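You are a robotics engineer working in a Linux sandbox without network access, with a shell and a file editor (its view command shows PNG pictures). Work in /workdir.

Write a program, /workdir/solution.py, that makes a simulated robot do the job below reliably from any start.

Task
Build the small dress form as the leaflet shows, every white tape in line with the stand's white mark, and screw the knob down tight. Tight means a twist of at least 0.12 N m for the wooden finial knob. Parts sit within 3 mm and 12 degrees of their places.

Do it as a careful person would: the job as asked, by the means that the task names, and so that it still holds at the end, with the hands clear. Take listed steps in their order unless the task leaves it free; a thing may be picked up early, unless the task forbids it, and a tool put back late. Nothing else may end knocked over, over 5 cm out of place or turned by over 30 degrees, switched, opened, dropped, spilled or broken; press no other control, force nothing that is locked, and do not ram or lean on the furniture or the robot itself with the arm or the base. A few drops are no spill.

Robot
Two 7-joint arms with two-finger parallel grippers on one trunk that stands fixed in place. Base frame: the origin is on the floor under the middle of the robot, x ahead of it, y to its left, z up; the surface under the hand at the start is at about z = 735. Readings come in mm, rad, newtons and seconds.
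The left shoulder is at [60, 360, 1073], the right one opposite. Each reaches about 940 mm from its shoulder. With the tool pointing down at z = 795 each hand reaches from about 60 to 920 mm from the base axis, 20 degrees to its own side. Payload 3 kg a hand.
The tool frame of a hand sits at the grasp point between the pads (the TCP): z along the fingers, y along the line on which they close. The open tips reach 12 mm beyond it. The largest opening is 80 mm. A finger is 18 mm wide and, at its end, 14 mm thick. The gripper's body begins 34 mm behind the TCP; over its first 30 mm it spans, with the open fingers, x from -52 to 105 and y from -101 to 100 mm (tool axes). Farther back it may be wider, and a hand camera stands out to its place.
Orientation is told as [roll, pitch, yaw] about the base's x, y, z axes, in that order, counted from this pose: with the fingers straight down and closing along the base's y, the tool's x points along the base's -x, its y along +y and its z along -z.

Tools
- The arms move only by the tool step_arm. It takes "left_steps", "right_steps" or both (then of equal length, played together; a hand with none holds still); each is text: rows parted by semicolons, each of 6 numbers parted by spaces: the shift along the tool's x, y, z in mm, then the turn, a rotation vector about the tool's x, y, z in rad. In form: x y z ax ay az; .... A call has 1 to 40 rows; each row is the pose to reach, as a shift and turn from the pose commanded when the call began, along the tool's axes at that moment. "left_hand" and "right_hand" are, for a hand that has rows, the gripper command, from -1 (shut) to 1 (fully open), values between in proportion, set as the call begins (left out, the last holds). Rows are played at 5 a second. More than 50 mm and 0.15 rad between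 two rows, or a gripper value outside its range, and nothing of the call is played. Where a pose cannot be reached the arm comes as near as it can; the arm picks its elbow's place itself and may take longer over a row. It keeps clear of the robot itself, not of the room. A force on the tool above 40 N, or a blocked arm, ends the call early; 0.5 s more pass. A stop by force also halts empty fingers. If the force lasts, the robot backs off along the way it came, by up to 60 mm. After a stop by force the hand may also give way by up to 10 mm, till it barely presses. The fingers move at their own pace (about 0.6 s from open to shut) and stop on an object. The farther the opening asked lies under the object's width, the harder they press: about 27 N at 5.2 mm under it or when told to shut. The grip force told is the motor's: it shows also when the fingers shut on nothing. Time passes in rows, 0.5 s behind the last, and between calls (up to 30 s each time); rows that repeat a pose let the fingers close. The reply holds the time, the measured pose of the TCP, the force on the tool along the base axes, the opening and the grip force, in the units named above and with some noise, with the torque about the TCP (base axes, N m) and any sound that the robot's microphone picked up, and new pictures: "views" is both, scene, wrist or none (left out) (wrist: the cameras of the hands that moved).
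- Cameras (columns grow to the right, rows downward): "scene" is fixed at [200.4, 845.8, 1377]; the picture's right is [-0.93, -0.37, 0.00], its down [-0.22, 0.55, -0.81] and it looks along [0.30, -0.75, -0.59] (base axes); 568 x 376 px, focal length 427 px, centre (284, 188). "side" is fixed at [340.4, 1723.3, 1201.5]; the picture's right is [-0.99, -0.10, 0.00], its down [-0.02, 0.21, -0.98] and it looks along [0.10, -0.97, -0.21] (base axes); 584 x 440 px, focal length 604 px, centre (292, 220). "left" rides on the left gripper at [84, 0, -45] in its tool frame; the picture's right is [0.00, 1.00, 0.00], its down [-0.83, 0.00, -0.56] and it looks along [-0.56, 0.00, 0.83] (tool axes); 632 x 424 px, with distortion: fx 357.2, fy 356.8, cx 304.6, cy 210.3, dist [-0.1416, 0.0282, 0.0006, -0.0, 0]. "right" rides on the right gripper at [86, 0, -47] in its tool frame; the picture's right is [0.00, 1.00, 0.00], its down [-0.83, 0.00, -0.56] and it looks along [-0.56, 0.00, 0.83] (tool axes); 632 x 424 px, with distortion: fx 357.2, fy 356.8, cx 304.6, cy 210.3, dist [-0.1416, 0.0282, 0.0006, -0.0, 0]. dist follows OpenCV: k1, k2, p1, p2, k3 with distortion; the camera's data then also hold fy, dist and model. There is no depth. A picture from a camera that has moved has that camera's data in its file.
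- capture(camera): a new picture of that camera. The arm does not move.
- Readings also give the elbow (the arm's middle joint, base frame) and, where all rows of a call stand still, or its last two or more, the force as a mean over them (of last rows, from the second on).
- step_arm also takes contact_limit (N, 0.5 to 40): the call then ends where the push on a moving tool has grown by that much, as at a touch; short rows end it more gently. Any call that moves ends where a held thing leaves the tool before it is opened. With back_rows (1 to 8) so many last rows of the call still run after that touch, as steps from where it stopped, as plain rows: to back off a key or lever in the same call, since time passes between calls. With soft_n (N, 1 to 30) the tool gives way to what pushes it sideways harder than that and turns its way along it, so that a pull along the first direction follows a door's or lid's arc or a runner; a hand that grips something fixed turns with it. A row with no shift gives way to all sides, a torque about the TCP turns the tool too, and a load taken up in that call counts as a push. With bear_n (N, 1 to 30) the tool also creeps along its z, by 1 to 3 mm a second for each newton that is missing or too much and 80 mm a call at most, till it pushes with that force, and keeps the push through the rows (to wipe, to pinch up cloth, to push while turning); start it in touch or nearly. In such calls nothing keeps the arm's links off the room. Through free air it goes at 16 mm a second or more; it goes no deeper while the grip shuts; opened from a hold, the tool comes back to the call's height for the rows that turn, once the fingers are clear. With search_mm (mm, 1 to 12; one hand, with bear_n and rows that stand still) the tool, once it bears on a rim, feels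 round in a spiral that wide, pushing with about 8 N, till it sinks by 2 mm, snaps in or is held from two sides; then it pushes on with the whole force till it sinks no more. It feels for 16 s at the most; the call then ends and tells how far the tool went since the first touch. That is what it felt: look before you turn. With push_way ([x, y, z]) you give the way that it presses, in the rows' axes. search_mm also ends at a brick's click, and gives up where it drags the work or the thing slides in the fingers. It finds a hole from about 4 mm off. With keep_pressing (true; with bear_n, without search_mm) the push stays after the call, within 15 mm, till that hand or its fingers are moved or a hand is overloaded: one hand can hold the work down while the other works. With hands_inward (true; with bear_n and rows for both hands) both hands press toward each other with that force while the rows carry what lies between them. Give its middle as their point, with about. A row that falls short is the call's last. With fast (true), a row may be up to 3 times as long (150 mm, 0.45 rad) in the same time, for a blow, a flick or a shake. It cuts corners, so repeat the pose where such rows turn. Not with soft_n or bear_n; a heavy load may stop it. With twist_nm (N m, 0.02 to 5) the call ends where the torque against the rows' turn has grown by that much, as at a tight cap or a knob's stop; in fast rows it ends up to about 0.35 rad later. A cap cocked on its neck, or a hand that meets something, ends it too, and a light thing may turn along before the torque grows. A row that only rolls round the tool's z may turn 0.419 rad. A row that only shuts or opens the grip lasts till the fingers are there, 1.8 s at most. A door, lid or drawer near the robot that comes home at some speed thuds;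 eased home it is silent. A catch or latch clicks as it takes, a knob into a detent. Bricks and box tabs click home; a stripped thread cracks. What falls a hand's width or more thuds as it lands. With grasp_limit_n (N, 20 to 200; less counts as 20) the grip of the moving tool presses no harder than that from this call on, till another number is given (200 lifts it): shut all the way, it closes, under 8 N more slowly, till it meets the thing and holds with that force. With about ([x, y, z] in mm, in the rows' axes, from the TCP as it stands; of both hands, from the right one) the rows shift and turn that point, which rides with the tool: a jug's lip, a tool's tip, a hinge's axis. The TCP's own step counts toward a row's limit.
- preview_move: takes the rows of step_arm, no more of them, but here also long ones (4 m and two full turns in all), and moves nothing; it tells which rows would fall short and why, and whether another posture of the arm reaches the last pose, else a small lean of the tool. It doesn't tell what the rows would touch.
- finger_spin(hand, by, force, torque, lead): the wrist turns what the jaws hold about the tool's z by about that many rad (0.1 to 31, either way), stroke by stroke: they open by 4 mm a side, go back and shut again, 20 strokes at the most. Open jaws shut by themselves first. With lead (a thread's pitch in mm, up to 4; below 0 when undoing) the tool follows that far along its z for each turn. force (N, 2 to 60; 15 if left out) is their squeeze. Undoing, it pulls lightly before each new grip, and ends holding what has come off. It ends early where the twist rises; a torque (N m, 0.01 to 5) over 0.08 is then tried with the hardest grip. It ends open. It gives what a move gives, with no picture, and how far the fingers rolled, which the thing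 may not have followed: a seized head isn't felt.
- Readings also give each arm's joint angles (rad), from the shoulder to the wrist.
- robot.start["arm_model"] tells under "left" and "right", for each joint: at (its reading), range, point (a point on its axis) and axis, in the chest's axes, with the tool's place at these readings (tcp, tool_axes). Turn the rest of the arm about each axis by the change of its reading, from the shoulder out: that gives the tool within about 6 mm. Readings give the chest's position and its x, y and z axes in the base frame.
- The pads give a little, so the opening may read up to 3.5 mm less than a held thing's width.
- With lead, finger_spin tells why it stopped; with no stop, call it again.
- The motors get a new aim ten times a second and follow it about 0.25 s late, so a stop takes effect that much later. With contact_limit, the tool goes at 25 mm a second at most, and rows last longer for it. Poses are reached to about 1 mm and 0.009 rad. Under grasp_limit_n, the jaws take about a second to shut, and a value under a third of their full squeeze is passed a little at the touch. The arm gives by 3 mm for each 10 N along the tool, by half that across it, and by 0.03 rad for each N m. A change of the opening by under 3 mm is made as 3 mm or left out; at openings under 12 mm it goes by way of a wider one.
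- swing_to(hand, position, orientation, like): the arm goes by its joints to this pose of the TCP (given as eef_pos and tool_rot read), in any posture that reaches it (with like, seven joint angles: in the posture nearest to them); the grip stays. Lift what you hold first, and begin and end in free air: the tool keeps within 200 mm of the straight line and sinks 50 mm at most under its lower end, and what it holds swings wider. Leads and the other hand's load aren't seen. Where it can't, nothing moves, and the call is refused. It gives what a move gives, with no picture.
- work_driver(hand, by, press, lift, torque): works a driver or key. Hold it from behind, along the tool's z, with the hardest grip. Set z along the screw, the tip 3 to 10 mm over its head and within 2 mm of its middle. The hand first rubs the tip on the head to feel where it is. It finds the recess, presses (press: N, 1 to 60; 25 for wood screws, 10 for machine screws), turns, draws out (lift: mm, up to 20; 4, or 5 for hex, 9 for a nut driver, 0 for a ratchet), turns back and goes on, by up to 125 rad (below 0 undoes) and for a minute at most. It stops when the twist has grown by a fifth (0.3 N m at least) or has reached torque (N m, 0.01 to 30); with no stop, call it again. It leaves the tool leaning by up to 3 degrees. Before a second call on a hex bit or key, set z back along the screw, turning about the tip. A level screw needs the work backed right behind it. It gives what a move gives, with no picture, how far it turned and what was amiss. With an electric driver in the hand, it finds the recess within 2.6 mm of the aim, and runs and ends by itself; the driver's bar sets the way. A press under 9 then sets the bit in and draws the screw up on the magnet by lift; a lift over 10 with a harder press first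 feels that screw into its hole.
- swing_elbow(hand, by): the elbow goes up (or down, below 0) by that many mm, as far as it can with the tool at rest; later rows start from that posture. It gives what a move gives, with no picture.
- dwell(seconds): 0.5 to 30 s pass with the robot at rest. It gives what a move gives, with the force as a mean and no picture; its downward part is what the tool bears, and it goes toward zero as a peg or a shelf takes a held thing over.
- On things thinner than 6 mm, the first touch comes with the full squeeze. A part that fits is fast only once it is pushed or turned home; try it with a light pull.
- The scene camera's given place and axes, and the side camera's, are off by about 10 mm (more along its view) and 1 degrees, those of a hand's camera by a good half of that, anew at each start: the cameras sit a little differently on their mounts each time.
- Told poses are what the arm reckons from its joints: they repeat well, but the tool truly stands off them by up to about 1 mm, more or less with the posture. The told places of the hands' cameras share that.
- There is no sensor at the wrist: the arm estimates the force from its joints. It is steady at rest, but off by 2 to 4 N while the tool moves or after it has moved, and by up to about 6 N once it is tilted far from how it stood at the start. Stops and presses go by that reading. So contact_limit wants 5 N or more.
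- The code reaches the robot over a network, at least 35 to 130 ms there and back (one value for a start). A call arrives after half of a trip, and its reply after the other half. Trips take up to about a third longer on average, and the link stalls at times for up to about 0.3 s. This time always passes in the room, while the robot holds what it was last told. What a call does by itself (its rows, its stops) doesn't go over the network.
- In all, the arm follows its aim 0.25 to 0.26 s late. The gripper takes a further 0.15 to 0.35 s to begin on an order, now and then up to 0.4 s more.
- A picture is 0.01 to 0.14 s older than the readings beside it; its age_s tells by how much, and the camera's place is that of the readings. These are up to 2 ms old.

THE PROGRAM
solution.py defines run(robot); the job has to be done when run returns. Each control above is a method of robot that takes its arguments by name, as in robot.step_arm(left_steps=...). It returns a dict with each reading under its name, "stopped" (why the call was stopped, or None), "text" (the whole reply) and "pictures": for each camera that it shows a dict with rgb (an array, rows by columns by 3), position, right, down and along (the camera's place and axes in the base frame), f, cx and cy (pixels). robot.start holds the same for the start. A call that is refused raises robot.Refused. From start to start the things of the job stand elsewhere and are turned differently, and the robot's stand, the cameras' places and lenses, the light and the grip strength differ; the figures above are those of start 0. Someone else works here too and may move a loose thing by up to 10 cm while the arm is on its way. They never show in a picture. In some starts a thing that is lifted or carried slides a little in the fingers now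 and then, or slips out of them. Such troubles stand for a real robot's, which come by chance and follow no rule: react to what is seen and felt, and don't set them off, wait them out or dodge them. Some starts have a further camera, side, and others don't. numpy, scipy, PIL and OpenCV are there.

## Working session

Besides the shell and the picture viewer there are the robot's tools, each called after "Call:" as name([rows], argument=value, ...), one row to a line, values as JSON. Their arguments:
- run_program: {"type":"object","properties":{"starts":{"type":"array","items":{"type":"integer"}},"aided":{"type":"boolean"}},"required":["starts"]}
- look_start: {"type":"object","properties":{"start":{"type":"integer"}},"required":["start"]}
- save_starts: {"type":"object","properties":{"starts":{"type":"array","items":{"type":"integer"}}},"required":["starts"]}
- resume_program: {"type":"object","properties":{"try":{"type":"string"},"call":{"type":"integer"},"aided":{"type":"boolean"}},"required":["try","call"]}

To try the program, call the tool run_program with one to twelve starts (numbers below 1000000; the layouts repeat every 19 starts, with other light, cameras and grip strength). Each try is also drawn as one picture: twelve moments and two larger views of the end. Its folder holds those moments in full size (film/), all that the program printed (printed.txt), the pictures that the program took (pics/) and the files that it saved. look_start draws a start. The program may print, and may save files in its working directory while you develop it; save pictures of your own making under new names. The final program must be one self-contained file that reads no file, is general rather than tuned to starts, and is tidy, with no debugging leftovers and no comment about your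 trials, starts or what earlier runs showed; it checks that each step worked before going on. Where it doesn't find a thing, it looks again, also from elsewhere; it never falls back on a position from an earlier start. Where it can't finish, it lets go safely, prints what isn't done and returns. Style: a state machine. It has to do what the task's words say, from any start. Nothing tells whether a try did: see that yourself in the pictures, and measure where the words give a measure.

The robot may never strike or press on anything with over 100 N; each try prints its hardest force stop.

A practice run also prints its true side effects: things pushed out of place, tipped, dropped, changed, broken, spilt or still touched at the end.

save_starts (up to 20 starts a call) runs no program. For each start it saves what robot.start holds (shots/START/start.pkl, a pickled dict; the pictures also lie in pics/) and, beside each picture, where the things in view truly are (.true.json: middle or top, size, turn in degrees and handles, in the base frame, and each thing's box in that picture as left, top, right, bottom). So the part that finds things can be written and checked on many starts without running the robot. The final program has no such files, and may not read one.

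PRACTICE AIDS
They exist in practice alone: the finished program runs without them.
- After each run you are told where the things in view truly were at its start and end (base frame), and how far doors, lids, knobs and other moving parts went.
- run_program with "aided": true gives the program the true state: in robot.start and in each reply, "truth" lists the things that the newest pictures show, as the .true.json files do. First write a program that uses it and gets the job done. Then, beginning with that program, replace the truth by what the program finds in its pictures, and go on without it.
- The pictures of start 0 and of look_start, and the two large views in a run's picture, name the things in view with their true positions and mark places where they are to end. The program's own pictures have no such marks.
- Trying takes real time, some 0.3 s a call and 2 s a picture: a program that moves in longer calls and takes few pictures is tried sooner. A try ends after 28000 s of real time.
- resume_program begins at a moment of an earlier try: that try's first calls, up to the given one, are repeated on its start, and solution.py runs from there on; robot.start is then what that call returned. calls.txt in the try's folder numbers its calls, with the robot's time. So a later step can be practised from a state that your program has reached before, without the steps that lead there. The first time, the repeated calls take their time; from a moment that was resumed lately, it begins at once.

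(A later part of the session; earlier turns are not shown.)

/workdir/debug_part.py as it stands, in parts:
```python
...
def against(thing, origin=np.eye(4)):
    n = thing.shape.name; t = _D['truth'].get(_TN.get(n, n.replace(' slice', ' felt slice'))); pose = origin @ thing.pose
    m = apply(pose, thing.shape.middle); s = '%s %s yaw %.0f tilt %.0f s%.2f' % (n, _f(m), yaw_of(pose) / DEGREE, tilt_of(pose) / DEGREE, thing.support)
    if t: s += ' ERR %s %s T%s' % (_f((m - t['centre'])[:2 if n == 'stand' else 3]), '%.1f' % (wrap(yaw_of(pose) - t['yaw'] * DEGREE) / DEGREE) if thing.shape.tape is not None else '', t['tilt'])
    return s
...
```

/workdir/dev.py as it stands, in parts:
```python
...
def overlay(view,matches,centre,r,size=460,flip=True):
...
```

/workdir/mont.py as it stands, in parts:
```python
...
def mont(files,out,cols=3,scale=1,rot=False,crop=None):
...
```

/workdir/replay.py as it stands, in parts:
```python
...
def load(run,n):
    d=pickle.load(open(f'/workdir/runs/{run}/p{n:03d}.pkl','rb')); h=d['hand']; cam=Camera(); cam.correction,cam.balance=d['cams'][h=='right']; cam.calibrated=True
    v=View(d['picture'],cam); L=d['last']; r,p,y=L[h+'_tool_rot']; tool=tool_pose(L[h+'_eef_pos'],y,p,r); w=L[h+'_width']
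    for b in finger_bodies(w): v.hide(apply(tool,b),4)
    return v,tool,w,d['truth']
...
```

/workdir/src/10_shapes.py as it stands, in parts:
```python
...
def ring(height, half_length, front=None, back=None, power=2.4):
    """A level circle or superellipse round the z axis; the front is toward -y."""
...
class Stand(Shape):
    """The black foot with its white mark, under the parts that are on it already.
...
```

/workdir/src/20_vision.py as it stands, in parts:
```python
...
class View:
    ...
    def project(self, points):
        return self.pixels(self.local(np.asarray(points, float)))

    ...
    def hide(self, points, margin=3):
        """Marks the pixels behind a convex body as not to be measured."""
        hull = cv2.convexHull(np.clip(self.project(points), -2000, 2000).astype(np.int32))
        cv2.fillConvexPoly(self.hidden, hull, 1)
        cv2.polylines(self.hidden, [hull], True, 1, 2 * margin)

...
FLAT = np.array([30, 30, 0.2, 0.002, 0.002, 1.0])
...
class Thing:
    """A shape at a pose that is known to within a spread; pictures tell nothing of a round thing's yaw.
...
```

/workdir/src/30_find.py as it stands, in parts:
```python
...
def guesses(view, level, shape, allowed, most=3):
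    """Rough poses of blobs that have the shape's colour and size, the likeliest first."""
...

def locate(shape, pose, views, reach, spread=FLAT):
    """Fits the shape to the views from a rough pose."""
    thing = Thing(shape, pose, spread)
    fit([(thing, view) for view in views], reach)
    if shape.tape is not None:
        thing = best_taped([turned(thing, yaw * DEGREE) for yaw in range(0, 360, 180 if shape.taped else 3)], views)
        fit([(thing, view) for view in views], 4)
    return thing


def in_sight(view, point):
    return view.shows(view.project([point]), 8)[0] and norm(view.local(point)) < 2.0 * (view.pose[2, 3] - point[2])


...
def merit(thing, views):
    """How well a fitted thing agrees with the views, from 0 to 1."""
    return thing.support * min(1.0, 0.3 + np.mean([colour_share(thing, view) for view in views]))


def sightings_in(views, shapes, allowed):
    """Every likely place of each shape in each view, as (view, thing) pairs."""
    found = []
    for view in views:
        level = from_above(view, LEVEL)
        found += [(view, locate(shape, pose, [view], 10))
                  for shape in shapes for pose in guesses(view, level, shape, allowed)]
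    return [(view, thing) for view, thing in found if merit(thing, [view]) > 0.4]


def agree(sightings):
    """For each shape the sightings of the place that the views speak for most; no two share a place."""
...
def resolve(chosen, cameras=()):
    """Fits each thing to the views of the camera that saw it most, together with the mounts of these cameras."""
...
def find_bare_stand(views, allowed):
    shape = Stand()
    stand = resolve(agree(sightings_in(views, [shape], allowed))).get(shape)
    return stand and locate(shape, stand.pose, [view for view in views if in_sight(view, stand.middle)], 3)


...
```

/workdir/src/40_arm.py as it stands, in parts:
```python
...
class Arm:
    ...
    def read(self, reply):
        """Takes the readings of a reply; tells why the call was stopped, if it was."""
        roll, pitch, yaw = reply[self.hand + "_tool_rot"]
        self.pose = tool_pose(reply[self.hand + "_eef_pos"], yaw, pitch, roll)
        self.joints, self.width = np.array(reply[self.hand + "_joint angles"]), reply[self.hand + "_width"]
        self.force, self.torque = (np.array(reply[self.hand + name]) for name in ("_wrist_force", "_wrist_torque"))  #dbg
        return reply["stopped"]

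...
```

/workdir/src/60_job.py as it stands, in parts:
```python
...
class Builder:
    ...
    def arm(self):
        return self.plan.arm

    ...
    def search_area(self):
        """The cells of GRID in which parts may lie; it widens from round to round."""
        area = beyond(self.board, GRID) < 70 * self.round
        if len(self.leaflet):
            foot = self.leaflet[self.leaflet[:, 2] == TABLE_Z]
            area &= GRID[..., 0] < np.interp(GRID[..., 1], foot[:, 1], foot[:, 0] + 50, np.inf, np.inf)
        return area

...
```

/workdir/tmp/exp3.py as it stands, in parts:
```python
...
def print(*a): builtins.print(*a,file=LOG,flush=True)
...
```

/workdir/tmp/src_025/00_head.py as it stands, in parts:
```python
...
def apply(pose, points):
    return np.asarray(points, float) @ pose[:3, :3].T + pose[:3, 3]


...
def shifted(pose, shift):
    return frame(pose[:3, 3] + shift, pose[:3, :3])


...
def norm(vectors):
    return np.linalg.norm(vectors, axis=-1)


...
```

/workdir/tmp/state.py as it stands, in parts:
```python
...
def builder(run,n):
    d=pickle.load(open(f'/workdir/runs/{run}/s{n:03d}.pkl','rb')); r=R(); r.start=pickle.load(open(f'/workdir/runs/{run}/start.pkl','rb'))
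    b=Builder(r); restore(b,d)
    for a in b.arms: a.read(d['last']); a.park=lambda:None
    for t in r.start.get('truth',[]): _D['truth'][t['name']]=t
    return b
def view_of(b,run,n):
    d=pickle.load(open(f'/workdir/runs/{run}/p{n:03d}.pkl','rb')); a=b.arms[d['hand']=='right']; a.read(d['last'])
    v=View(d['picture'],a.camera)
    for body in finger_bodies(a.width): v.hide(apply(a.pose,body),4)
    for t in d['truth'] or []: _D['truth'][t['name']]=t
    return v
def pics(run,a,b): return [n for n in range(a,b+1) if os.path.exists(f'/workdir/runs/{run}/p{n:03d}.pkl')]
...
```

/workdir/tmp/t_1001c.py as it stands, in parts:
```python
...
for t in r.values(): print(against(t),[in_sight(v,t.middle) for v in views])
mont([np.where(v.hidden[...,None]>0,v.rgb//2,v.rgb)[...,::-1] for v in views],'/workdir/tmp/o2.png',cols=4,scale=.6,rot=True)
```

Call:
run_program(starts=[1001,100,101,102,103,104,105,106], aided=true)

```text
start 1001: the program ran to its end; ended at 802 s after 421 calls; force stops 0; side effects: none; picture: runs/034_start1001/film.png
truly, at the start (base frame, mm): iron dress form stand middle [504.0, -40.0, 869.0], turned -141.0 degrees; turned column middle [364.0, 126.0, 761.0], turned 77.0 degrees; purple felt slice middle [324.0, -349.0, 751.0], turned -54.0 degrees; blue felt slice middle [483.0, 357.0, 751.0], turned -149.0 degrees; teal felt slice middle [383.0, -250.0, 751.0], turned -173.0 degrees; green felt slice middle [607.0, 225.0, 751.0], turned 145.0 degrees; yellow felt slice middle [409.0, -483.0, 751.0], turned 138.0 degrees; orange felt slice middle [338.0, 349.0, 751.0], turned -122.0 degrees; red felt slice middle [325.0, 35.0, 751.0], turned 5.0 degrees; pink felt slice middle [650.0, -337.0, 752.0], turned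 65.0 degrees; cream felt neck middle [500.0, -228.0, 749.0], turned -105.0 degrees; brass neck cap middle [570.0, 333.0, 746.0], turned 0.0 degrees; wooden finial knob middle [399.0, 193.0, 756.0], turned -128.0 degrees; dress form leaflet middle [793.0, 136.0, 868.0], turned -84.0 degrees; dress form project board middle [475.0, -60.0, 738.0], turned -90.0 degrees
truly, at the end (base frame, mm): iron dress form stand middle [505.0, -40.0, 869.0], turned -142.0 degrees; turned column middle [504.0, -40.0, 779.0], turned 87.0 degrees; purple felt slice middle [505.0, -41.0, 809.0], turned -141.0 degrees; blue felt slice middle [505.0, -42.0, 829.0], turned -141.0 degrees; teal felt slice middle [505.0, -41.0, 849.0], turned -142.0 degrees; green felt slice middle [504.0, -40.0, 869.0], turned -141.0 degrees; yellow felt slice middle [502.0, -38.0, 889.0], turned -142.0 degrees; orange felt slice middle [502.0, -36.0, 909.0], turned -140.0 degrees; red felt slice middle [502.0, -36.0, 929.0], turned -142.0 degrees; pink felt slice middle [504.0, -39.0, 950.0], turned -141.0 degrees; cream felt neck middle [505.0, -40.0, 969.0], turned -82.0 degrees; brass neck cap middle [505.0, -40.0, 982.0], turned -82.0 degrees; wooden finial knob middle [505.0, -40.0, 1003.0], turned -41.0 degrees
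green slice: it was set aside to be taken anew
column: on the stand
purple slice: on the stand
blue slice: on the stand
teal slice: it isn't where it was
teal slice: on the stand
green slice: on the stand
yellow slice: on the stand
orange slice: on the stand
red slice: on the stand
pink slice: on the stand
neck: on the stand
neck cap: on the stand
knob: on the stand
knob: tight
The dress form is built.

start 100: the program ran to its end; ended at 801 s after 440 calls; force stops 0; side effects: none; picture: runs/034_start100/film.png
truly, at the start (base frame, mm): iron dress form stand middle [471.0, 108.0, 869.0], turned 75.0 degrees; turned column middle [298.0, 151.0, 761.0], turned 15.0 degrees; purple felt slice middle [405.0, -205.0, 751.0], turned 114.0 degrees; blue felt slice middle [548.0, 428.0, 751.0], turned 142.0 degrees; teal felt slice middle [273.0, -259.0, 751.0], turned 68.0 degrees; green felt slice middle [547.0, 318.0, 751.0], turned 123.0 degrees; yellow felt slice middle [448.0, -93.0, 751.0], turned 67.0 degrees; orange felt slice middle [390.0, 284.0, 751.0], turned 6.0 degrees; red felt slice middle [268.0, 267.0, 751.0], turned -75.0 degrees; pink felt slice middle [639.0, -372.0, 746.0], turned 110.0 degrees; cream felt neck middle [274.0, 88.0, 749.0], turned 83.0 degrees; brass neck cap middle [276.0, 387.0, 746.0], turned -76.0 degrees; wooden finial knob middle [261.0, -66.0, 756.0], turned -70.0 degrees; dress form leaflet middle [756.0, 168.0, 868.0], turned -89.0 degrees; dress form project board middle [425.0, 22.0, 738.0], turned -90.0 degrees
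truly, at the end (base frame, mm): iron dress form stand middle [471.0, 107.0, 869.0], turned 74.0 degrees; turned column middle [471.0, 108.0, 779.0], turned 100.0 degrees; purple felt slice middle [469.0, 108.0, 809.0], turned 75.0 degrees; blue felt slice middle [469.0, 108.0, 829.0], turned 76.0 degrees; teal felt slice middle [470.0, 107.0, 849.0], turned 74.0 degrees; green felt slice middle [471.0, 107.0, 869.0], turned 75.0 degrees; yellow felt slice middle [474.0, 107.0, 889.0], turned 75.0 degrees; orange felt slice middle [475.0, 106.0, 909.0], turned 75.0 degrees; red felt slice middle [476.0, 106.0, 929.0], turned 74.0 degrees; pink felt slice middle [472.0, 107.0, 950.0], turned 75.0 degrees; cream felt neck middle [471.0, 108.0, 969.0], turned 170.0 degrees; brass neck cap middle [471.0, 107.0, 982.0], turned 33.0 degrees; wooden finial knob middle [471.0, 107.0, 1003.0], turned -81.0 degrees
green slice: it was set aside to be taken anew
red slice: it was set aside to be taken anew
column: on the stand
purple slice: on the stand
blue slice: on the stand
teal slice: on the stand
green slice: on the stand
yellow slice: on the stand
orange slice: on the stand
red slice: on the stand
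pink slice: on the stand
neck: on the stand
neck cap: on the stand
knob: on the stand
knob: tight
The dress form is built.

start 101: the program ran to its end; ended at 809 s after 450 calls; force stops 0; side effects: none; picture: runs/034_start101/film.png
truly, at the start (base frame, mm): iron dress form stand middle [573.0, -58.0, 869.0], turned -90.0 degrees; turned column middle [471.0, -125.0, 761.0], turned 36.0 degrees; purple felt slice middle [476.0, -414.0, 751.0], turned 171.0 degrees; blue felt slice middle [524.0, 363.0, 751.0], turned 15.0 degrees; teal felt slice middle [413.0, -45.0, 751.0], turned 172.0 degrees; green felt slice middle [633.0, 98.0, 751.0], turned 137.0 degrees; yellow felt slice middle [447.0, -507.0, 750.0], turned -132.0 degrees; orange felt slice middle [460.0, 108.0, 751.0], turned 36.0 degrees; red felt slice middle [402.0, 290.0, 751.0], turned -39.0 degrees; pink felt slice middle [622.0, -423.0, 752.0], turned -58.0 degrees; cream felt neck middle [361.0, -160.0, 749.0], turned 156.0 degrees; brass neck cap middle [573.0, -160.0, 746.0], turned 55.0 degrees; wooden finial knob middle [377.0, -372.0, 756.0], turned 8.0 degrees; dress form project board middle [528.0, -58.0, 738.0], turned -90.0 degrees; dress form leaflet middle [869.0, 93.0, 868.0], turned -83.0 degrees
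truly, at the end (base frame, mm): iron dress form stand middle [574.0, -59.0, 869.0], turned -91.0 degrees; turned column middle [573.0, -59.0, 779.0], turned 88.0 degrees; purple felt slice middle [575.0, -59.0, 809.0], turned -91.0 degrees; blue felt slice middle [575.0, -59.0, 829.0], turned -91.0 degrees; teal felt slice middle [575.0, -59.0, 849.0], turned -92.0 degrees; green felt slice middle [573.0, -59.0, 869.0], turned -90.0 degrees; yellow felt slice middle [570.0, -59.0, 889.0], turned -90.0 degrees; orange felt slice middle [568.0, -59.0, 909.0], turned -91.0 degrees; red felt slice middle [569.0, -59.0, 929.0], turned -91.0 degrees; pink felt slice middle [572.0, -59.0, 950.0], turned -91.0 degrees; cream felt neck middle [573.0, -59.0, 969.0], turned 78.0 degrees; brass neck cap middle [574.0, -59.0, 982.0], turned -106.0 degrees; wooden finial knob middle [574.0, -59.0, 1003.0], turned -59.0 degrees
neck cap: it was set aside to be taken anew
knob: it was set aside to be taken anew
column: on the stand
purple slice: on the stand
blue slice: on the stand
teal slice: on the stand
green slice: on the stand
yellow slice: on the stand
orange slice: on the stand
red slice: on the stand
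pink slice: on the stand
neck: on the stand
neck cap: stopped in row 8 (right hand): the held thing left the tool; the commanded pose is now the measured one
neck cap: on the stand
knob: on the stand
knob: tight
The dress form is built.

start 102: the program ran to its end; ended at 881 s after 481 calls; force stops 0; side effects: none; picture: runs/034_start102/film.png
truly, at the start (base frame, mm): iron dress form stand middle [613.0, -28.0, 869.0], turned -179.0 degrees; turned column middle [423.0, -112.0, 761.0], turned 146.0 degrees; purple felt slice middle [621.0, -318.0, 751.0], turned 101.0 degrees; blue felt slice middle [594.0, 223.0, 751.0], turned -43.0 degrees; teal felt slice middle [463.0, -329.0, 751.0], turned -120.0 degrees; green felt slice middle [643.0, 80.0, 751.0], turned 76.0 degrees; yellow felt slice middle [491.0, -199.0, 751.0], turned 12.0 degrees; orange felt slice middle [461.0, 268.0, 751.0], turned 46.0 degrees; red felt slice middle [424.0, 16.0, 751.0], turned 46.0 degrees; pink felt slice middle [707.0, -220.0, 752.0], turned -164.0 degrees; cream felt neck middle [557.0, -469.0, 749.0], turned 111.0 degrees; brass neck cap middle [404.0, 138.0, 746.0], turned 106.0 degrees; wooden finial knob middle [501.0, -75.0, 756.0], turned 39.0 degrees; dress form project board middle [582.0, -101.0, 738.0], turned -90.0 degrees
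truly, at the end (base frame, mm): iron dress form stand middle [614.0, -28.0, 869.0], turned 179.0 degrees; turned column middle [614.0, -29.0, 779.0], turned 137.0 degrees; purple felt slice middle [614.0, -30.0, 809.0], turned 180.0 degrees; blue felt slice middle [614.0, -30.0, 829.0], turned 179.0 degrees; teal felt slice middle [614.0, -29.0, 849.0], turned 179.0 degrees; green felt slice middle [614.0, -28.0, 869.0], turned 179.0 degrees; yellow felt slice middle [614.0, -25.0, 889.0], turned 179.0 degrees; orange felt slice middle [614.0, -23.0, 909.0], turned 179.0 degrees; red felt slice middle [614.0, -23.0, 929.0], turned 179.0 degrees; pink felt slice middle [614.0, -27.0, 950.0], turned 179.0 degrees; cream felt neck middle [614.0, -28.0, 969.0], turned 90.0 degrees; brass neck cap middle [614.0, -28.0, 982.0], turned -139.0 degrees; wooden finial knob middle [614.0, -28.0, 1003.0], turned -48.0 degrees
column: it isn't where it was
column: the stand isn't where it was
column: on the stand
purple slice: on the stand
blue slice: the left arm didn't get where it should: stopped (left hand): the held thing left the tool; the commanded pose is now the measured one
blue slice: on the stand
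teal slice: on the stand
green slice: on the stand
yellow slice: on the stand
orange slice: on the stand
red slice: on the stand
pink slice: on the stand
neck: on the stand
neck cap: on the stand
knob: on the stand
knob: tight
The dress form is built.

start 103: the program ran to its end; ended at 751 s after 412 calls; force stops 0; side effects: none; picture: runs/034_start103/film.png
truly, at the start (base frame, mm): iron dress form stand middle [464.0, -77.0, 869.0], turned -25.0 degrees; turned column middle [328.0, -163.0, 761.0], turned 102.0 degrees; purple felt slice middle [371.0, -358.0, 751.0], turned -152.0 degrees; blue felt slice middle [505.0, 296.0, 751.0], turned 15.0 degrees; teal felt slice middle [263.0, -210.0, 751.0], turned 96.0 degrees; green felt slice middle [492.0, 54.0, 751.0], turned 156.0 degrees; yellow felt slice middle [452.0, -499.0, 751.0], turned -3.0 degrees; orange felt slice middle [279.0, 74.0, 751.0], turned -46.0 degrees; red felt slice middle [295.0, 240.0, 751.0], turned -33.0 degrees; pink felt slice middle [563.0, -419.0, 752.0], turned 72.0 degrees; cream felt neck middle [579.0, -555.0, 749.0], turned 148.0 degrees; brass neck cap middle [445.0, -239.0, 746.0], turned 27.0 degrees; wooden finial knob middle [425.0, -182.0, 756.0], turned 32.0 degrees; dress form leaflet middle [785.0, -12.0, 868.0], turned -88.0 degrees; dress form project board middle [436.0, -125.0, 738.0], turned -90.0 degrees
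truly, at the end (base frame, mm): iron dress form stand middle [463.0, -78.0, 869.0], turned -26.0 degrees; turned column middle [463.0, -78.0, 779.0], turned 39.0 degrees; purple felt slice middle [464.0, -77.0, 809.0], turned -26.0 degrees; blue felt slice middle [464.0, -76.0, 829.0], turned -27.0 degrees; teal felt slice middle [464.0, -77.0, 849.0], turned -27.0 degrees; green felt slice middle [463.0, -78.0, 869.0], turned -26.0 degrees; yellow felt slice middle [462.0, -81.0, 889.0], turned -25.0 degrees; orange felt slice middle [461.0, -82.0, 909.0], turned -26.0 degrees; red felt slice middle [461.0, -82.0, 929.0], turned -26.0 degrees; pink felt slice middle [463.0, -79.0, 950.0], turned -25.0 degrees; cream felt neck middle [463.0, -78.0, 969.0], turned 92.0 degrees; brass neck cap middle [463.0, -78.0, 982.0], turned -50.0 degrees; wooden finial knob middle [463.0, -78.0, 1003.0], turned -90.0 degrees
green slice: it was set aside to be taken anew
column: on the stand
purple slice: on the stand
blue slice: on the stand
teal slice: on the stand
green slice: on the stand
yellow slice: on the stand
orange slice: on the stand
red slice: on the stand
pink slice: on the stand
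neck: on the stand
neck cap: on the stand
knob: on the stand
knob: tight
The dress form is built.

start 104: the program ran to its end; ended at 868 s after 459 calls; force stops 0; side effects: none; picture: runs/034_start104/film.png
truly, at the start (base frame, mm): iron dress form stand middle [470.0, 40.0, 869.0], turned -90.0 degrees; turned column middle [304.0, -15.0, 761.0], turned -158.0 degrees; purple felt slice middle [475.0, -188.0, 751.0], turned 64.0 degrees; blue felt slice middle [472.0, 401.0, 751.0], turned -74.0 degrees; teal felt slice middle [337.0, -323.0, 751.0], turned -33.0 degrees; green felt slice middle [543.0, 172.0, 751.0], turned -125.0 degrees; yellow felt slice middle [283.0, -224.0, 751.0], turned -134.0 degrees; orange felt slice middle [306.0, 258.0, 751.0], turned 84.0 degrees; red felt slice middle [303.0, 406.0, 751.0], turned -21.0 degrees; pink felt slice middle [595.0, -173.0, 752.0], turned -33.0 degrees; cream felt neck middle [299.0, 56.0, 749.0], turned -134.0 degrees; brass neck cap middle [388.0, 204.0, 746.0], turned 77.0 degrees; wooden finial knob middle [283.0, 109.0, 756.0], turned 127.0 degrees; dress form leaflet middle [723.0, 137.0, 868.0], turned -90.0 degrees; dress form project board middle [425.0, 40.0, 738.0], turned -90.0 degrees
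truly, at the end (base frame, mm): iron dress form stand middle [469.0, 40.0, 869.0], turned -92.0 degrees; turned column middle [469.0, 41.0, 779.0], turned -1.0 degrees; purple felt slice middle [471.0, 40.0, 809.0], turned -92.0 degrees; blue felt slice middle [471.0, 40.0, 829.0], turned -90.0 degrees; teal felt slice middle [470.0, 40.0, 849.0], turned -92.0 degrees; green felt slice middle [469.0, 40.0, 869.0], turned -92.0 degrees; yellow felt slice middle [466.0, 40.0, 889.0], turned -91.0 degrees; orange felt slice middle [465.0, 40.0, 909.0], turned -91.0 degrees; red felt slice middle [465.0, 40.0, 929.0], turned -91.0 degrees; pink felt slice middle [468.0, 41.0, 950.0], turned -91.0 degrees; cream felt neck middle [470.0, 40.0, 969.0], turned -144.0 degrees; brass neck cap middle [469.0, 40.0, 982.0], turned 144.0 degrees; wooden finial knob middle [469.0, 40.0, 1003.0], turned -97.0 degrees
teal slice: it was set aside to be taken anew
green slice: it was set aside to be taken anew
red slice: it was set aside to be taken anew
pink slice: it was set aside to be taken anew
column: on the stand
purple slice: on the stand
blue slice: on the stand
teal slice: on the stand
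green slice: on the stand
yellow slice: on the stand
orange slice: on the stand
red slice: it was set aside to be taken anew
red slice: on the stand
pink slice: on the stand
neck: on the stand
neck cap: on the stand
knob: on the stand
knob: tight
The dress form is built.

start 105: the program ran to its end; ended at 764 s after 413 calls; force stops 0; side effects: none; picture: runs/034_start105/film.png
truly, at the start (base frame, mm): iron dress form stand middle [578.0, -181.0, 869.0], turned 167.0 degrees; turned column middle [415.0, -301.0, 761.0], turned 51.0 degrees; purple felt slice middle [536.0, -653.0, 751.0], turned 175.0 degrees; blue felt slice middle [411.0, -200.0, 751.0], turned -76.0 degrees; teal felt slice middle [488.0, -374.0, 751.0], turned -9.0 degrees; green felt slice middle [727.0, -172.0, 751.0], turned -113.0 degrees; yellow felt slice middle [424.0, -736.0, 751.0], turned 157.0 degrees; orange felt slice middle [622.0, 92.0, 751.0], turned 171.0 degrees; red felt slice middle [485.0, 111.0, 751.0], turned 119.0 degrees; pink felt slice middle [739.0, -547.0, 752.0], turned -148.0 degrees; cream felt neck middle [606.0, -750.0, 749.0], turned -126.0 degrees; brass neck cap middle [447.0, -90.0, 746.0], turned -49.0 degrees; wooden finial knob middle [486.0, -32.0, 756.0], turned -78.0 degrees; dress form project board middle [573.0, -315.0, 738.0], turned -90.0 degrees
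truly, at the end (base frame, mm): iron dress form stand middle [578.0, -179.0, 869.0], turned 167.0 degrees; turned column middle [578.0, -179.0, 779.0], turned -125.0 degrees; purple felt slice middle [577.0, -181.0, 809.0], turned 168.0 degrees; blue felt slice middle [578.0, -181.0, 829.0], turned 168.0 degrees; teal felt slice middle [578.0, -180.0, 849.0], turned 167.0 degrees; green felt slice middle [578.0, -179.0, 869.0], turned 168.0 degrees; yellow felt slice middle [579.0, -176.0, 889.0], turned 166.0 degrees; orange felt slice middle [579.0, -174.0, 909.0], turned 167.0 degrees; red felt slice middle [578.0, -175.0, 929.0], turned 167.0 degrees; pink felt slice middle [578.0, -178.0, 950.0], turned 167.0 degrees; cream felt neck middle [577.0, -179.0, 969.0], turned -73.0 degrees; brass neck cap middle [578.0, -179.0, 982.0], turned 32.0 degrees; wooden finial knob middle [578.0, -179.0, 1003.0], turned -11.0 degrees
green slice: it was set aside to be taken anew
column: on the stand
purple slice: on the stand
blue slice: on the stand
teal slice: on the stand
green slice: on the stand
yellow slice: on the stand
orange slice: on the stand
red slice: on the stand
pink slice: on the stand
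neck: on the stand
neck cap: on the stand
knob: on the stand
knob: tight
The dress form is built.

start 106: the program ran to its end; ended at 745 s after 410 calls; force stops 0; side effects: none; picture: runs/034_start106/film.png
truly, at the start (base frame, mm): iron dress form stand middle [503.0, -22.0, 869.0], turned 114.0 degrees; turned column middle [316.0, 175.0, 761.0], turned -61.0 degrees; purple felt slice middle [443.0, -285.0, 751.0], turned -88.0 degrees; blue felt slice middle [554.0, 390.0, 751.0], turned 5.0 degrees; teal felt slice middle [370.0, 57.0, 751.0], turned 110.0 degrees; green felt slice middle [561.0, 207.0, 751.0], turned -60.0 degrees; yellow felt slice middle [330.0, -368.0, 751.0], turned 5.0 degrees; orange felt slice middle [430.0, 151.0, 751.0], turned -166.0 degrees; red felt slice middle [407.0, 306.0, 751.0], turned 172.0 degrees; pink felt slice middle [656.0, -85.0, 752.0], turned 147.0 degrees; cream felt neck middle [287.0, -134.0, 746.0], turned -104.0 degrees; brass neck cap middle [504.0, 290.0, 746.0], turned -120.0 degrees; wooden finial knob middle [515.0, -188.0, 756.0], turned -52.0 degrees; dress form leaflet middle [844.0, 204.0, 868.0], turned -82.0 degrees; dress form project board middle [480.0, -33.0, 738.0], turned -91.0 degrees
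truly, at the end (base frame, mm): iron dress form stand middle [504.0, -22.0, 869.0], turned 113.0 degrees; turned column middle [504.0, -22.0, 779.0], turned 42.0 degrees; purple felt slice middle [503.0, -22.0, 809.0], turned 114.0 degrees; blue felt slice middle [503.0, -23.0, 829.0], turned 113.0 degrees; teal felt slice middle [503.0, -22.0, 849.0], turned 113.0 degrees; green felt slice middle [505.0, -21.0, 869.0], turned 113.0 degrees; yellow felt slice middle [507.0, -20.0, 889.0], turned 112.0 degrees; orange felt slice middle [508.0, -20.0, 909.0], turned 114.0 degrees; red felt slice middle [508.0, -20.0, 929.0], turned 114.0 degrees; pink felt slice middle [506.0, -21.0, 950.0], turned 112.0 degrees; cream felt neck middle [504.0, -22.0, 969.0], turned -27.0 degrees; brass neck cap middle [504.0, -22.0, 982.0], turned 129.0 degrees; wooden finial knob middle [504.0, -22.0, 1003.0], turned -36.0 degrees
green slice: it was set aside to be taken anew
column: on the stand
purple slice: on the stand
blue slice: on the stand
teal slice: on the stand
green slice: on the stand
yellow slice: on the stand
orange slice: on the stand
red slice: on the stand
pink slice: on the stand
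neck: on the stand
neck cap: on the stand
knob: on the stand
knob: tight
The dress form is built.
```

```bash
cd /workdir && export OMP_NUM_THREADS=1 OPENBLAS_NUM_THREADS=1; timeout 300 python tmp/margins.py '034*' | grep seen | cut -c1-200; grep -v swing runs/034_start102/log.txt | grep -v '^ *[0-9]* *[0-9]* *[0-9]*    *[a-z ]* \[.*T[0-9]*$' | sed -n 1,48p | cut -c1-200
```

```text
034_start100 seen 0.67(red) betw 0.69(nec) held 0.65(pink) stand 0.66(440) still 0.54(pink) seat 0.60(neck) knob 0.73(385)
034_start1001 seen 0.05(teal) betw 0.73(nec) held 0.68(yellow) stand 0.74(421) still 0.71(yellow) seat 0.63(neck) knob 0.79(366)
034_start101 seen 0.66(neck) betw 0.68(nec) held 0.70(column) stand 0.69(450) still 0.49(column) seat 0.66(neck) knob 0.71(395)
034_start102 seen 0.73(blue) betw 0.70(nec) held 0.82(red) stand 0.49(88) still 0.83(neck) seat 0.61(neck) knob 0.81(365)
034_start103 seen 0.69(neck) betw 0.72(nec) held 0.74(neck) stand 0.74(412) still 0.63(red) seat 0.68(blue) knob 0.80(353)
034_start104 seen 0.68(green) betw 0.77(ora) held 0.79(pink) stand 0.70(459) still 0.85(orange) seat 0.64(teal) knob 0.85(359)
034_start105 seen 0.74(neck) betw 0.69(nec) held 0.78(knob) stand 0.71(413) still 0.74(purple) seat 0.63(neck) knob 0.67(350)
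034_start106 seen 0.69(neck) betw 0.75(nec) held 0.68(neck) stand 0.65(410) still 0.59(red) seat 0.70(neck) knob 0.65(302)
  0    0    0 LOOK_ROUND
 22   37   36 CALIBRATE
 37   61   70 left [2.2 1.7 -4.3 -16.7 3.3 7.4]
 50   85   99 right [3.2 -2.1 11.7 -13.3 13.9 -7.6]
 50   85  101 TAKE_STOCK
 50   85  106 stand stand [613.0 -28.1 750.1] yaw -179 tilt 0 s0.85 ERR [-0.0 -0.1] -0.5 T0
 50   85  106 seat column [-0.0 0.1 -1.9 -0.1 -0.1 -0.0] merit 0.01 k050_column.jpg
 51  106  161 PLAN_NEXT
 51  106  166 plan right column True 46.00 [422.9 -111.8 772.0 -0.0 -0.0 -150.0]
 51  106  166 APPROACH
 54  113  171 seen column [433.9 -112.7 761.1] yaw -0 tilt 0 s0.74 ERR [-28.1 3.3 0.1]  T0 merit 0.74 k054_column.jpg
 54  113  171 RECOVER
 57  117  174 LOOK_ROUND
 76  148  203 TAKE_STOCK
 76  148  204 stand stand [608.3 -34.4 750.0] yaw 173 tilt 0 s0.53 ERR [-4.7 -6.4] -7.9 T0
 76  148  204 seat column [0.0 0.0 0.4 -0.0 -0.0 -0.0] merit 0.01 k076_column.jpg
 77  155  214 PLAN_NEXT
 77  155  216 plan right column True 46.00 [500.5 -119.4 772.0 0.0 0.0 90.0]
 77  155  216 APPROACH
 80  161  221 seen column [500.6 -118.7 761.0] yaw 0 tilt 0 s0.83 ERR [0.6 1.3 0.0]  T0 merit 0.83 k080_column.jpg
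 82  164  223 GRASP
 83  164  224 between 0.91 [0.1 -0.2 -0.0 0.0 0.1 0.0] k083_column.jpg
 84  167  226 width 33.80 [1.1 1.6 1.3]
 85  169  229 ALIGN
 88  172  234 held column [608.7 -34.4 1034.8] yaw -10 tilt 1 s1.00 ERR [0.7 1.6 -1.2]  T0 slid [-0.8 -0.0 -0.3 -0.5 0.3 0.0] 33.80 k088_column.jpg
 88  172  234 stand stand [607.8 -36.2 750.0] yaw 173 tilt 0 s0.49 ERR [-5.2 -8.2] -7.8 T0 mark 0.70 k088_stand.jpg
 88  172  234 RECOVER
 91  176  240 LOOK_ROUND
110  205  296 TAKE_STOCK
110  205  297 stand stand [612.9 -28.2 750.0] yaw -179 tilt 0 s0.90 ERR [-0.1 -0.2] -0.4 T0
111  212  311 ALIGN
114  214  316 held column [612.4 -29.0 1036.3] yaw -10 tilt 0 s1.00 ERR [0.4 1.0 -0.7]  T1 slid [-0.1 0.1 -0.1 -0.3 0.1 0.0] 33.80 k114_column.jpg
114  214  316 stand stand [613.4 -27.6 750.0] yaw -179 tilt 0 s0.83 ERR [0.4 0.4] -0.5 T0 mark 0.69 k114_stand.jpg
114  214  316 miss [0.9 1.4 -19.3 0.3 -0.3 0.4]
114  214  316 THREAD
116  218  321 thread [-0.2 0.6 -0.2 0.0 -0.2 0.1] [0.4 2.2 1.2]
117  218  322 still column [613.4 -27.3 996.7] yaw -10 tilt 1 s0.86 ERR [0.4 0.7 -0.3]  T1 [0.2 0.0 0.1 -0.9 -0.0 0.0] depth 20.28 k117_column.jpg
118  220  323    ! step_arm None ['heard: thud']
119  221  324 INSPECT
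121  223  327 seat column [-0.3 -0.0 -0.7 0.5 -0.2 -0.0] merit 0.84 k121_column.jpg
121  223  327 PLAN_NEXT
121  223  329 plan right purple slice True 67.20 [622.5 -323.6 754.5 0.0 0.0 -78.5]
121  223  329 APPROACH
124  232  337 seen purple slice [622.0 -317.6 751.0] yaw 100 tilt 0 s0.92 ERR [1.0 0.4 0.0] -0.5 T0 merit 0.92 k124_purpleslice.jpg
126  235  339 GRASP
127  235  340 between 0.84 [-0.2 -0.0 -0.2 -0.0 0.2 1.0] k127_purpleslice.jpg
128  239  343 width 43.20 [0.1 1.0 0.7]
129  241  346 ALIGN
```

```bash
cd /workdir/tmp && export OMP_NUM_THREADS=1 OPENBLAS_NUM_THREADS=1; cat > t_102.py <<'EOF'
from state import *
run='034_start102'
b=builder(run,76); b.round=1
views=[view_of(b,run,k) for k in pics(run,57,76)]
S=sightings_in(views,[Stand()],b.search_area())
ims=[]
for v,t in S:
    print(views.index(v),against(t),merit(t,[v])); ims.append(overlay(v,t.matches,v.project(t.middle),70,380))
ch=agree(S)
for best,g in ch.values(): print(against(best),len(g))
r=resolve(ch)
for t in r.values(): print(against(t))
print(against(find_bare_stand(views,b.search_area())))
ims.append(cv2.resize(cv2.imread(f'/workdir/runs/{run}/k088_stand.jpg')[200:800,330:930],(380,380)))
mont(ims,'/workdir/tmp/o2.png',cols=4)
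EOF
timeout 500 python t_102.py
```

```text
0 stand [612.7 -28.6 750.0] yaw -180 tilt 0 s0.93 ERR [-0.3 -0.6] -0.9 T0 0.928032877068328
1 stand [613.5 -28.3 750.0] yaw -180 tilt 0 s0.84 ERR [0.5 -0.3] -0.6 T0 0.8388491926857222
3 stand [616.8 -10.2 750.0] yaw -170 tilt 0 s0.46 ERR [3.8 17.8] 9.2 T0 0.46208929010690875
4 stand [606.2 -34.1 750.0] yaw 171 tilt 0 s0.55 ERR [-6.8 -6.1] -10.4 T0 0.553660689312868
5 stand [607.0 -33.9 750.0] yaw 170 tilt 0 s0.51 ERR [-6.0 -5.9] -10.7 T0 0.5060512108540673
6 stand [609.3 -37.3 750.0] yaw -63 tilt 0 s0.42 ERR [-3.7 -9.3] 115.8 T0 0.4171690306118554
7 stand [606.6 -37.5 750.0] yaw 170 tilt 0 s0.54 ERR [-6.4 -9.5] -10.5 T0 0.5364285495712118
stand [606.2 -34.1 750.0] yaw 171 tilt 0 s0.55 ERR [-6.8 -6.1] -10.4 T0 7
stand [607.5 -34.5 750.0] yaw 172 tilt 0 s0.52 ERR [-5.5 -6.5] -9.2 T0
stand [608.3 -34.4 750.0] yaw 173 tilt 0 s0.53 ERR [-4.7 -6.4] -7.9 T0
```

View /workdir/tmp/o2.png

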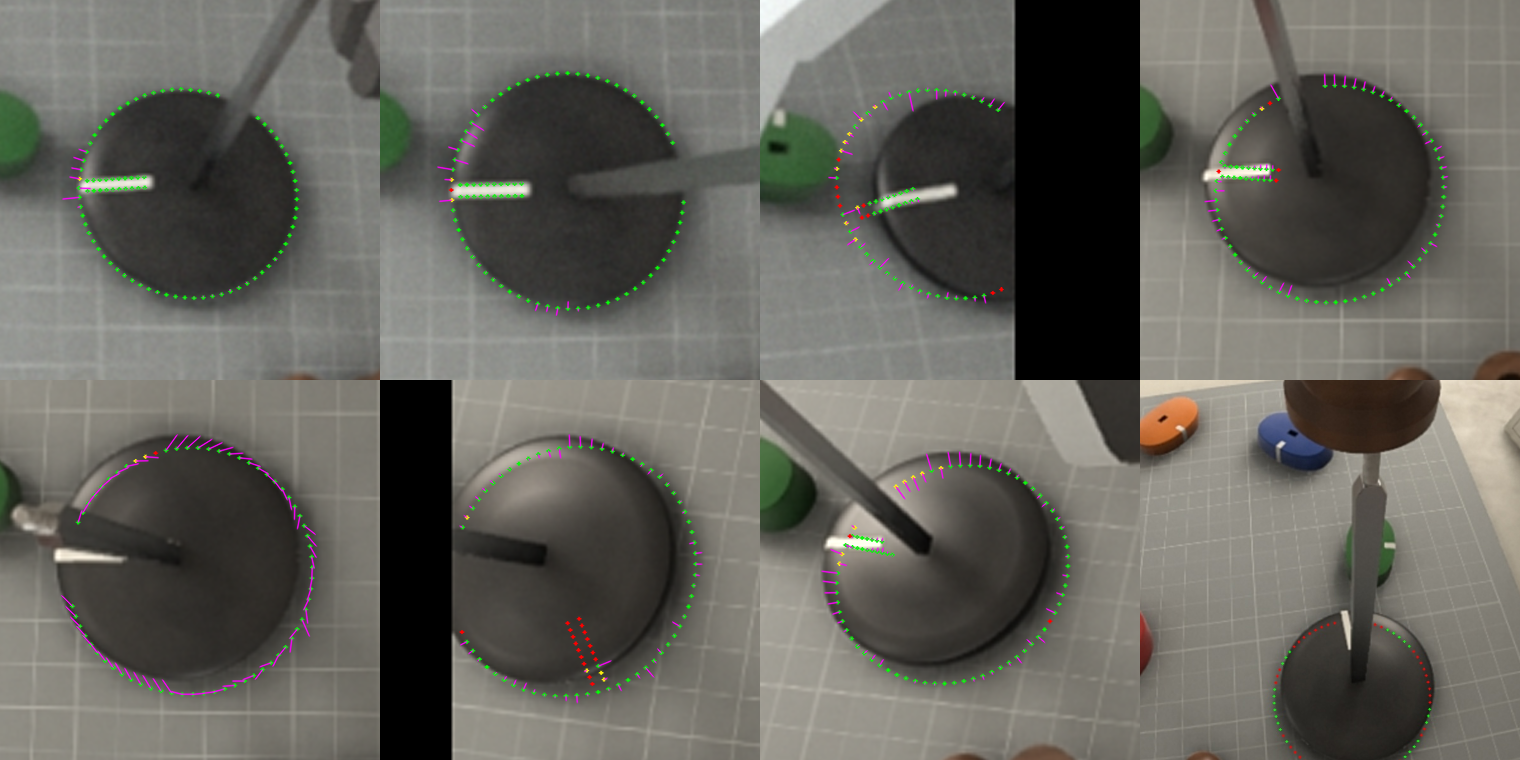

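```bash
cd /workdir && grep -n "locate(" src/*.py && python - <<'EOF'
p='src/30_find.py'; s=open(p).read()
s=s.replace('''def locate(shape, pose, views, reach, spread=FLAT):
    """Fits the shape to the views from a rough pose."""
    thing = Thing(shape, pose, spread)
''','''def locate(shape, pose, views, reach):
    """Fits the shape to the views from a rough pose."""
    thing = Thing(shape, pose, FLAT)
''')
s=s.replace('''def in_sight(view, point):''','''def sight(shape, guess, view):
    """Shadow and glare can draw a fit of the black foot aside, so a middling one is tried anew from all round."""
    first = best = locate(shape, guess, [view], 10)
    for shift in ring(0, 8)[::8]:
        if shape.colour is None and 0.35 < best.support < 0.75:
            best = max(best, locate(shape, shifted(first.pose, shift), [view], 5), key=lambda thing: thing.support)
    return best


def in_sight(view, point):''')
s=s.replace('''        found += [(view, locate(shape, pose, [view], 10))
                  for shape in shapes for pose in guesses(view, level, shape, allowed)]
''','''        found += [(view, sight(shape, pose, view)) for shape in shapes for pose in guesses(view, level, shape, allowed)]
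''')
open(p,'w').write(s)
EOF
cd tmp; export OMP_NUM_THREADS=1 OPENBLAS_NUM_THREADS=1; cat > t_stand2.py <<'EOF'
import state
from state import *
import time,re
new=state.sight; old=lambda shape,guess,view: locate(shape,guess,[view],10)
for d in sorted(sum((glob.glob('/workdir/runs/'+p) for p in sys.argv[1:]),[])):
    run=d.split('/')[-1]; L=open(d+'/log.txt').read().split('\n'); a=0; out=[]
    for i,l in enumerate(L):
        if l.endswith('RECOVER'): a=int(l.split()[0])
        if l.endswith('TAKE_STOCK'):
            n=int(l.split()[0]); b=builder(run,n); b.round=1
            if len(b.stacked)>=2: continue
            views=[]
            for k in pics(run,a+1,n):
                v=view_of(b,run,k)
                if b.held and v.camera is b.arm.camera: v.hide(apply(b.arm.pose,b.held.hull),6)
                views.append(v)
            c=np.array(_D['truth']['iron dress form stand']['centre'][:2])
            for f in (old,new):
                state.sight=f; t0=time.time(); S=sightings_in(views,[Stand()],b.search_area()); t=time.time()-t0
                e=np.array([norm(t.pose[:2,3]-c) for v,t in S]); out.append('%d/%d/%d %.0fs'%((e<3).sum(),((e>=3)&(e<40)).sum(),(e>=40).sum(),t))
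            st=find_bare_stand(views,b.search_area()); out.append('err %.1f s%.2f |'%(norm(st.pose[:2,3]-c),st.support))
    print(run,*out,flush=True)
EOF
(timeout 560 python t_stand2.py '034*' '033*' > o_a.txt 2>&1 &) ; timeout 560 python t_stand2.py '031*' '030*' > o_b.txt 2>&1; sleep 5; cat o_a.txt o_b.txt
```

```text
src/30_find.py:80:def locate(shape, pose, views, reach, spread=FLAT):
src/30_find.py:162:        found += [(view, locate(shape, pose, [view], 10))
src/30_find.py:226:    return stand and locate(shape, stand.pose, [view for view in views if in_sight(view, stand.middle)], 3)
Traceback (most recent call last):
  File "/workdir/tmp/t_stand2.py", line 17, in <module>
    c=np.array(_D['truth']['iron dress form stand']['centre'][:2])
               ^^
NameError: name '_D' is not defined
Traceback (most recent call last):
  File "/workdir/tmp/t_stand2.py", line 17, in <module>
    c=np.array(_D['truth']['iron dress form stand']['centre'][:2])
               ^^
NameError: name '_D' is not defined
```

```bash
cd /workdir/tmp; export OMP_NUM_THREADS=1 OPENBLAS_NUM_THREADS=1; sed -i "s/np.array(_D\[/np.array(state._D[/" t_stand2.py
(timeout 560 python t_stand2.py '034*' '033*' > o_a.txt 2>&1 &) ; timeout 560 python t_stand2.py '031*' '030*' > o_b.txt 2>&1; sleep 5; cat o_a.txt o_b.txt
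```

```text
033_start1001 9/3/0 2s 11/1/1 2s err 0.7 s0.82 | 11/3/0 2s 13/1/1 3s err 0.7 s0.83 | 3/3/0 1s 5/1/0 1s err 0.6 s0.83 | 3/3/0 1s 5/1/0 2s err 0.6 s0.83 |
034_start100 5/7/0 2s 12/0/0 2s err 0.8 s0.77 |
034_start1001 9/3/0 2s 12/0/1 2s err 0.7 s0.81 |
034_start101 9/3/2 2s 12/0/4 3s err 0.6 s0.80 |
034_start102 4/9/1 2s 13/0/1 2s err 0.1 s0.85 | 2/5/0 1s 7/0/0 2s err 0.3 s0.90 | 2/4/0 1s 6/0/0 1s err 0.2 s0.90 |
034_start103 7/5/0 2s 12/0/0 2s err 1.1 s0.87 |
034_start104 6/5/0 2s 11/0/0 2s err 0.7 s0.82 |
034_start105 9/2/0 2s 11/0/0 2s err 1.0 s0.80 |
034_start106 7/5/0 2s 11/1/0 3s err 1.4 s0.77 |
030_start20 7/2/0 2s 9/0/0 2s err 0.3 s0.76 |
030_start22 8/4/0 2s 12/0/0 2s err 0.9 s0.74 |
030_start24 7/5/0 2s 12/0/0 2s err 0.7 s0.64 |
030_start25 10/2/1 2s 11/1/2 2s err 1.6 s0.75 |
030_start28 9/2/0 2s 11/0/0 2s err 1.0 s0.83 |
030_start29 8/4/0 2s 12/0/0 2s err 0.7 s0.80 | 5/1/0 1s 6/0/0 1s err 0.9 s0.84 |
030_start31 8/4/0 2s 12/0/0 3s err 0.4 s0.75 |
030_start33 12/0/0 2s 12/0/0 2s err 0.2 s0.83 |
031_start19 5/7/0 2s 12/1/0 3s err 1.0 s0.78 |
031_start21 6/6/0 2s 12/0/0 2s err 0.8 s0.82 |
031_start25 9/3/1 2s 12/0/2 3s err 1.5 s0.73 |
031_start27 8/4/0 2s 12/0/0 3s err 0.6 s0.72 |
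031_start30 6/6/0 2s 11/1/0 3s err 1.4 s0.76 |
031_start32 7/5/0 2s 12/0/0 2s err 0.5 s0.79 |
031_start36 7/2/0 2s 9/0/0 2s err 1.4 s0.87 |
031_start43 7/5/0 2s 12/0/0 3s err 0.7 s0.77 |
```

```bash
cd /workdir; for d in runs/0[23]*; do [ -f $d/printed.txt ] || continue; n=$(grep -c 'left the tool\|not in the fingers' $d/printed.txt); if [ $n -gt 0 ]; then echo "$d: $(grep -m1 'left the tool\|not in the fingers' $d/printed.txt | cut -c1-70) => $(tail -1 $d/printed.txt | cut -c1-90)"; fi; done; ls -d runs/0[23]* | wc -l; grep -h -B3 'left the tool' runs/034*/log.txt runs/031*/log.txt runs/030*/log.txt | cut -c1-110 | grep -v between
```

```text
runs/023_start10: column: the right arm didn't get where it should: stopped (right hand) => The dress form is built.
runs/023_start14: column: the right arm didn't get where it should: stopped (right hand) => Not done, as the column isn't between the fingers. Not in place: column, purple slice, blu
runs/023_start9: column: the left arm didn't get where it should: stopped (left hand):  => Not done, as the red slice isn't where it was. Not in place: column, purple slice, blue sl
runs/025_start14: blue slice: the left arm didn't get where it should: stopped (left han => Not done, as the left arm didn't get where it should: stopped (left hand): the held thing 
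runs/029_start14: pink slice: the right arm didn't get where it should: stopped (right h => The dress form is built.
runs/029_start26: neck: the right arm didn't get where it should: stopped (right hand):  => The dress form is built.
runs/030_start20: pink slice: the right arm didn't get where it should: stopped (right h => The dress form is built.
runs/030_start22: green slice: the left arm didn't get where it should: stopped (left ha => The dress form is built.
runs/030_start33: blue slice: the left arm didn't get where it should: stopped (left han => The dress form is built.
runs/031_start30: neck cap: the left arm didn't get where it should: stopped (left hand) => The dress form is built.
runs/034_start101: neck cap: stopped in row 8 (right hand): the held thing left the tool; => The dress form is built.
runs/034_start102: blue slice: the left arm didn't get where it should: stopped (left han => The dress form is built.
68
266  459  636 GRASP
268  462  640 width 31.30 [0.9 0.3 0.7]
269  464  642    ! step_arm stopped in row 8 (right hand): the held thing left the tool; the commanded pose is
--
146  267  382 width 41.80 [0.1 -0.6 0.7]
147  269  384 ALIGN
148  271  387    ! swing_to stopped (left hand): the held thing left the tool; the commanded pose is now the m
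--
258  449  480 width 31.50 [-0.1 0.6 -0.8]
259  452  482 ALIGN
260  454  484    ! swing_to stopped (left hand): the held thing left the tool; the commanded pose is now the m
--
237  457  486 width 32.80 [-1.0 1.4 1.4]
238  460  488 ALIGN
239  462  489    ! swing_to stopped (right hand): the held thing left the tool; the commanded pose is now the 
--
138  276  350 width 32.20 [-1.1 0.2 0.7]
139  278  352 ALIGN
140  281  355    ! swing_to stopped (left hand): the held thing left the tool; the commanded pose is now the m
--
126  267  326 width 41.50 [0.4 4.3 0.1]
127  270  328 ALIGN
128  272  329    ! swing_to stopped (left hand): the held thing left the tool; the commanded pose is now the m
--
335  647  625 width 19.40 [0.2 1.6 0.0]
336  649  629 ALIGN
337  651  631    ! swing_to stopped (left hand): the held thing left the tool; the commanded pose is now the m
```

```bash
cd /workdir; for r in 023_start14 023_start9 023_start10 025_start14; do echo == $r; cut -c1-130 runs/$r/printed.txt | head -8; grep -A40 'left the tool' runs/$r/log.txt | grep -m3 ' column \[\| blue slice \[' | cut -c1-150; done; python - <<'EOF'
import pickle,glob,re
for r in ['023_start14','023_start9','023_start10','025_start14']:
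    n=int([l for l in open(f'/workdir/runs/{r}/log.txt') if 'left the tool' in l][0].split()[0])
    for f in sorted(glob.glob(f'/workdir/runs/{r}/p*.pkl')):
        if int(f[-7:-4])>n:
            T=[t for t in pickle.load(open(f,'rb'))['truth'] if t['name']==('turned column' if r[:3]=='023' else 'blue felt slice')]
            if T: print(r,f[-7:-4],{k:v for k,v in T[0].items() if k!='box'}); break
EOF
```

```text
== 023_start14
column: can't tell how it sits in the fingers
column: the right arm didn't get where it should: stopped (right hand): the held thing left the tool; the commanded pose is now th
column: the pink slice is not in the fingers
column: the column isn't between the fingers
column: the column isn't between the fingers
column: the column isn't where it was
column: the column isn't between the fingers
Not done, as the column isn't between the fingers. Not in place: column, purple slice, blue slice, teal slice, green slice, yellow
117  242  434   blue slice [628.3 392.7 751.0] yaw 32 tilt 0 s0.97 ERR [-0.7 -0.3 -0.0] -0.5 T0
117  242  434   column [358.6 31.5 757.7] yaw -1 tilt 0 s0.99 ERR [-1.4 -0.5 -3.3]  T0
== 023_start9
column: the teal slice isn't where it was
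column: can't tell how it sits in the fingers
column: can't tell how it sits in the fingers
column: the red slice isn't where it was
column: the left arm didn't get where it should: stopped (left hand): the held thing left the tool; the commanded pose is now the 
column: the red slice is not in the fingers
column: the red slice isn't where it was
Not done, as the red slice isn't where it was. Not in place: column, purple slice, blue slice, teal slice, green slice, yellow sli
217  591 2204   blue slice [472.0 400.8 751.0] yaw -73 tilt 0 s0.98 ERR [0.0 -0.2 0.0] 0.8 T0
217  591 2204   column [303.7 -14.7 761.0] yaw -16 tilt 0 s0.98 ERR [-0.3 0.3 0.0]  T0
== 023_start10
column: can't tell how it sits in the fingers
column: the right arm didn't get where it should: stopped (right hand): the held thing left the tool; the commanded pose is now th
column: the green slice is not in the fingers
column: on the stand
purple slice: on the stand
blue slice: on the stand
teal slice: on the stand
green slice: on the stand
 84  179  363   column [413.5 -303.0 761.0] yaw 57 tilt 0 s1.00 ERR [-1.5 -2.0 -0.0]  T0
 84  179  363   blue slice [410.4 -202.2 751.0] yaw -77 tilt 0 s0.97 ERR [-0.6 -2.2 -0.0] -0.9 T0
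== 025_start14
column: on the stand
purple slice: on the stand
blue slice: the left arm didn't get where it should: stopped (left hand): the held thing left the tool; the commanded pose is now 
blue slice: on the stand
teal slice: on the stand
green slice: on the stand
yellow slice: on the stand
orange slice: on the stand
151  311  375 seat blue slice [0.3 0.1 -2.9 -0.1 0.1 0.3] merit 0.09 k151_blueslice.jpg
151  311  385   blue slice [638.4 369.8 750.9] yaw 35 tilt 0 s0.98 ERR [-0.6 -0.2 -0.1] -0.1 T0
154  328  396 seen blue slice [639.4 369.9 751.0] yaw 35 tilt 0 s0.93 ERR [0.4 -0.1 -0.0] -0.0 T0 merit 0.93 k154_blueslice.jpg
023_start14 101 {'name': 'turned column', 'centre': [360.0, 32.0, 761.0], 'size': [34.0, 34.0, 40.0], 'yaw': -106.0, 'tilt': 0, 'foot_top_z': [741.0, 781.0]}
023_start9 201 {'name': 'turned column', 'centre': [304.0, -15.0, 761.0], 'size': [34.0, 34.0, 40.0], 'yaw': -158.0, 'tilt': 0, 'foot_top_z': [741.0, 781.0]}
023_start10 068 {'name': 'turned column', 'centre': [415.0, -301.0, 761.0], 'size': [34.0, 34.0, 40.0], 'yaw': 51.0, 'tilt': 0, 'foot_top_z': [741.0, 781.0]}
025_start14 135 {'name': 'blue felt slice', 'centre': [639.0, 370.0, 751.0], 'size': [86.0, 55.0, 20.0], 'yaw': 35.0, 'tilt': 0, 'foot_top_z': [741.0, 761.0]}
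```

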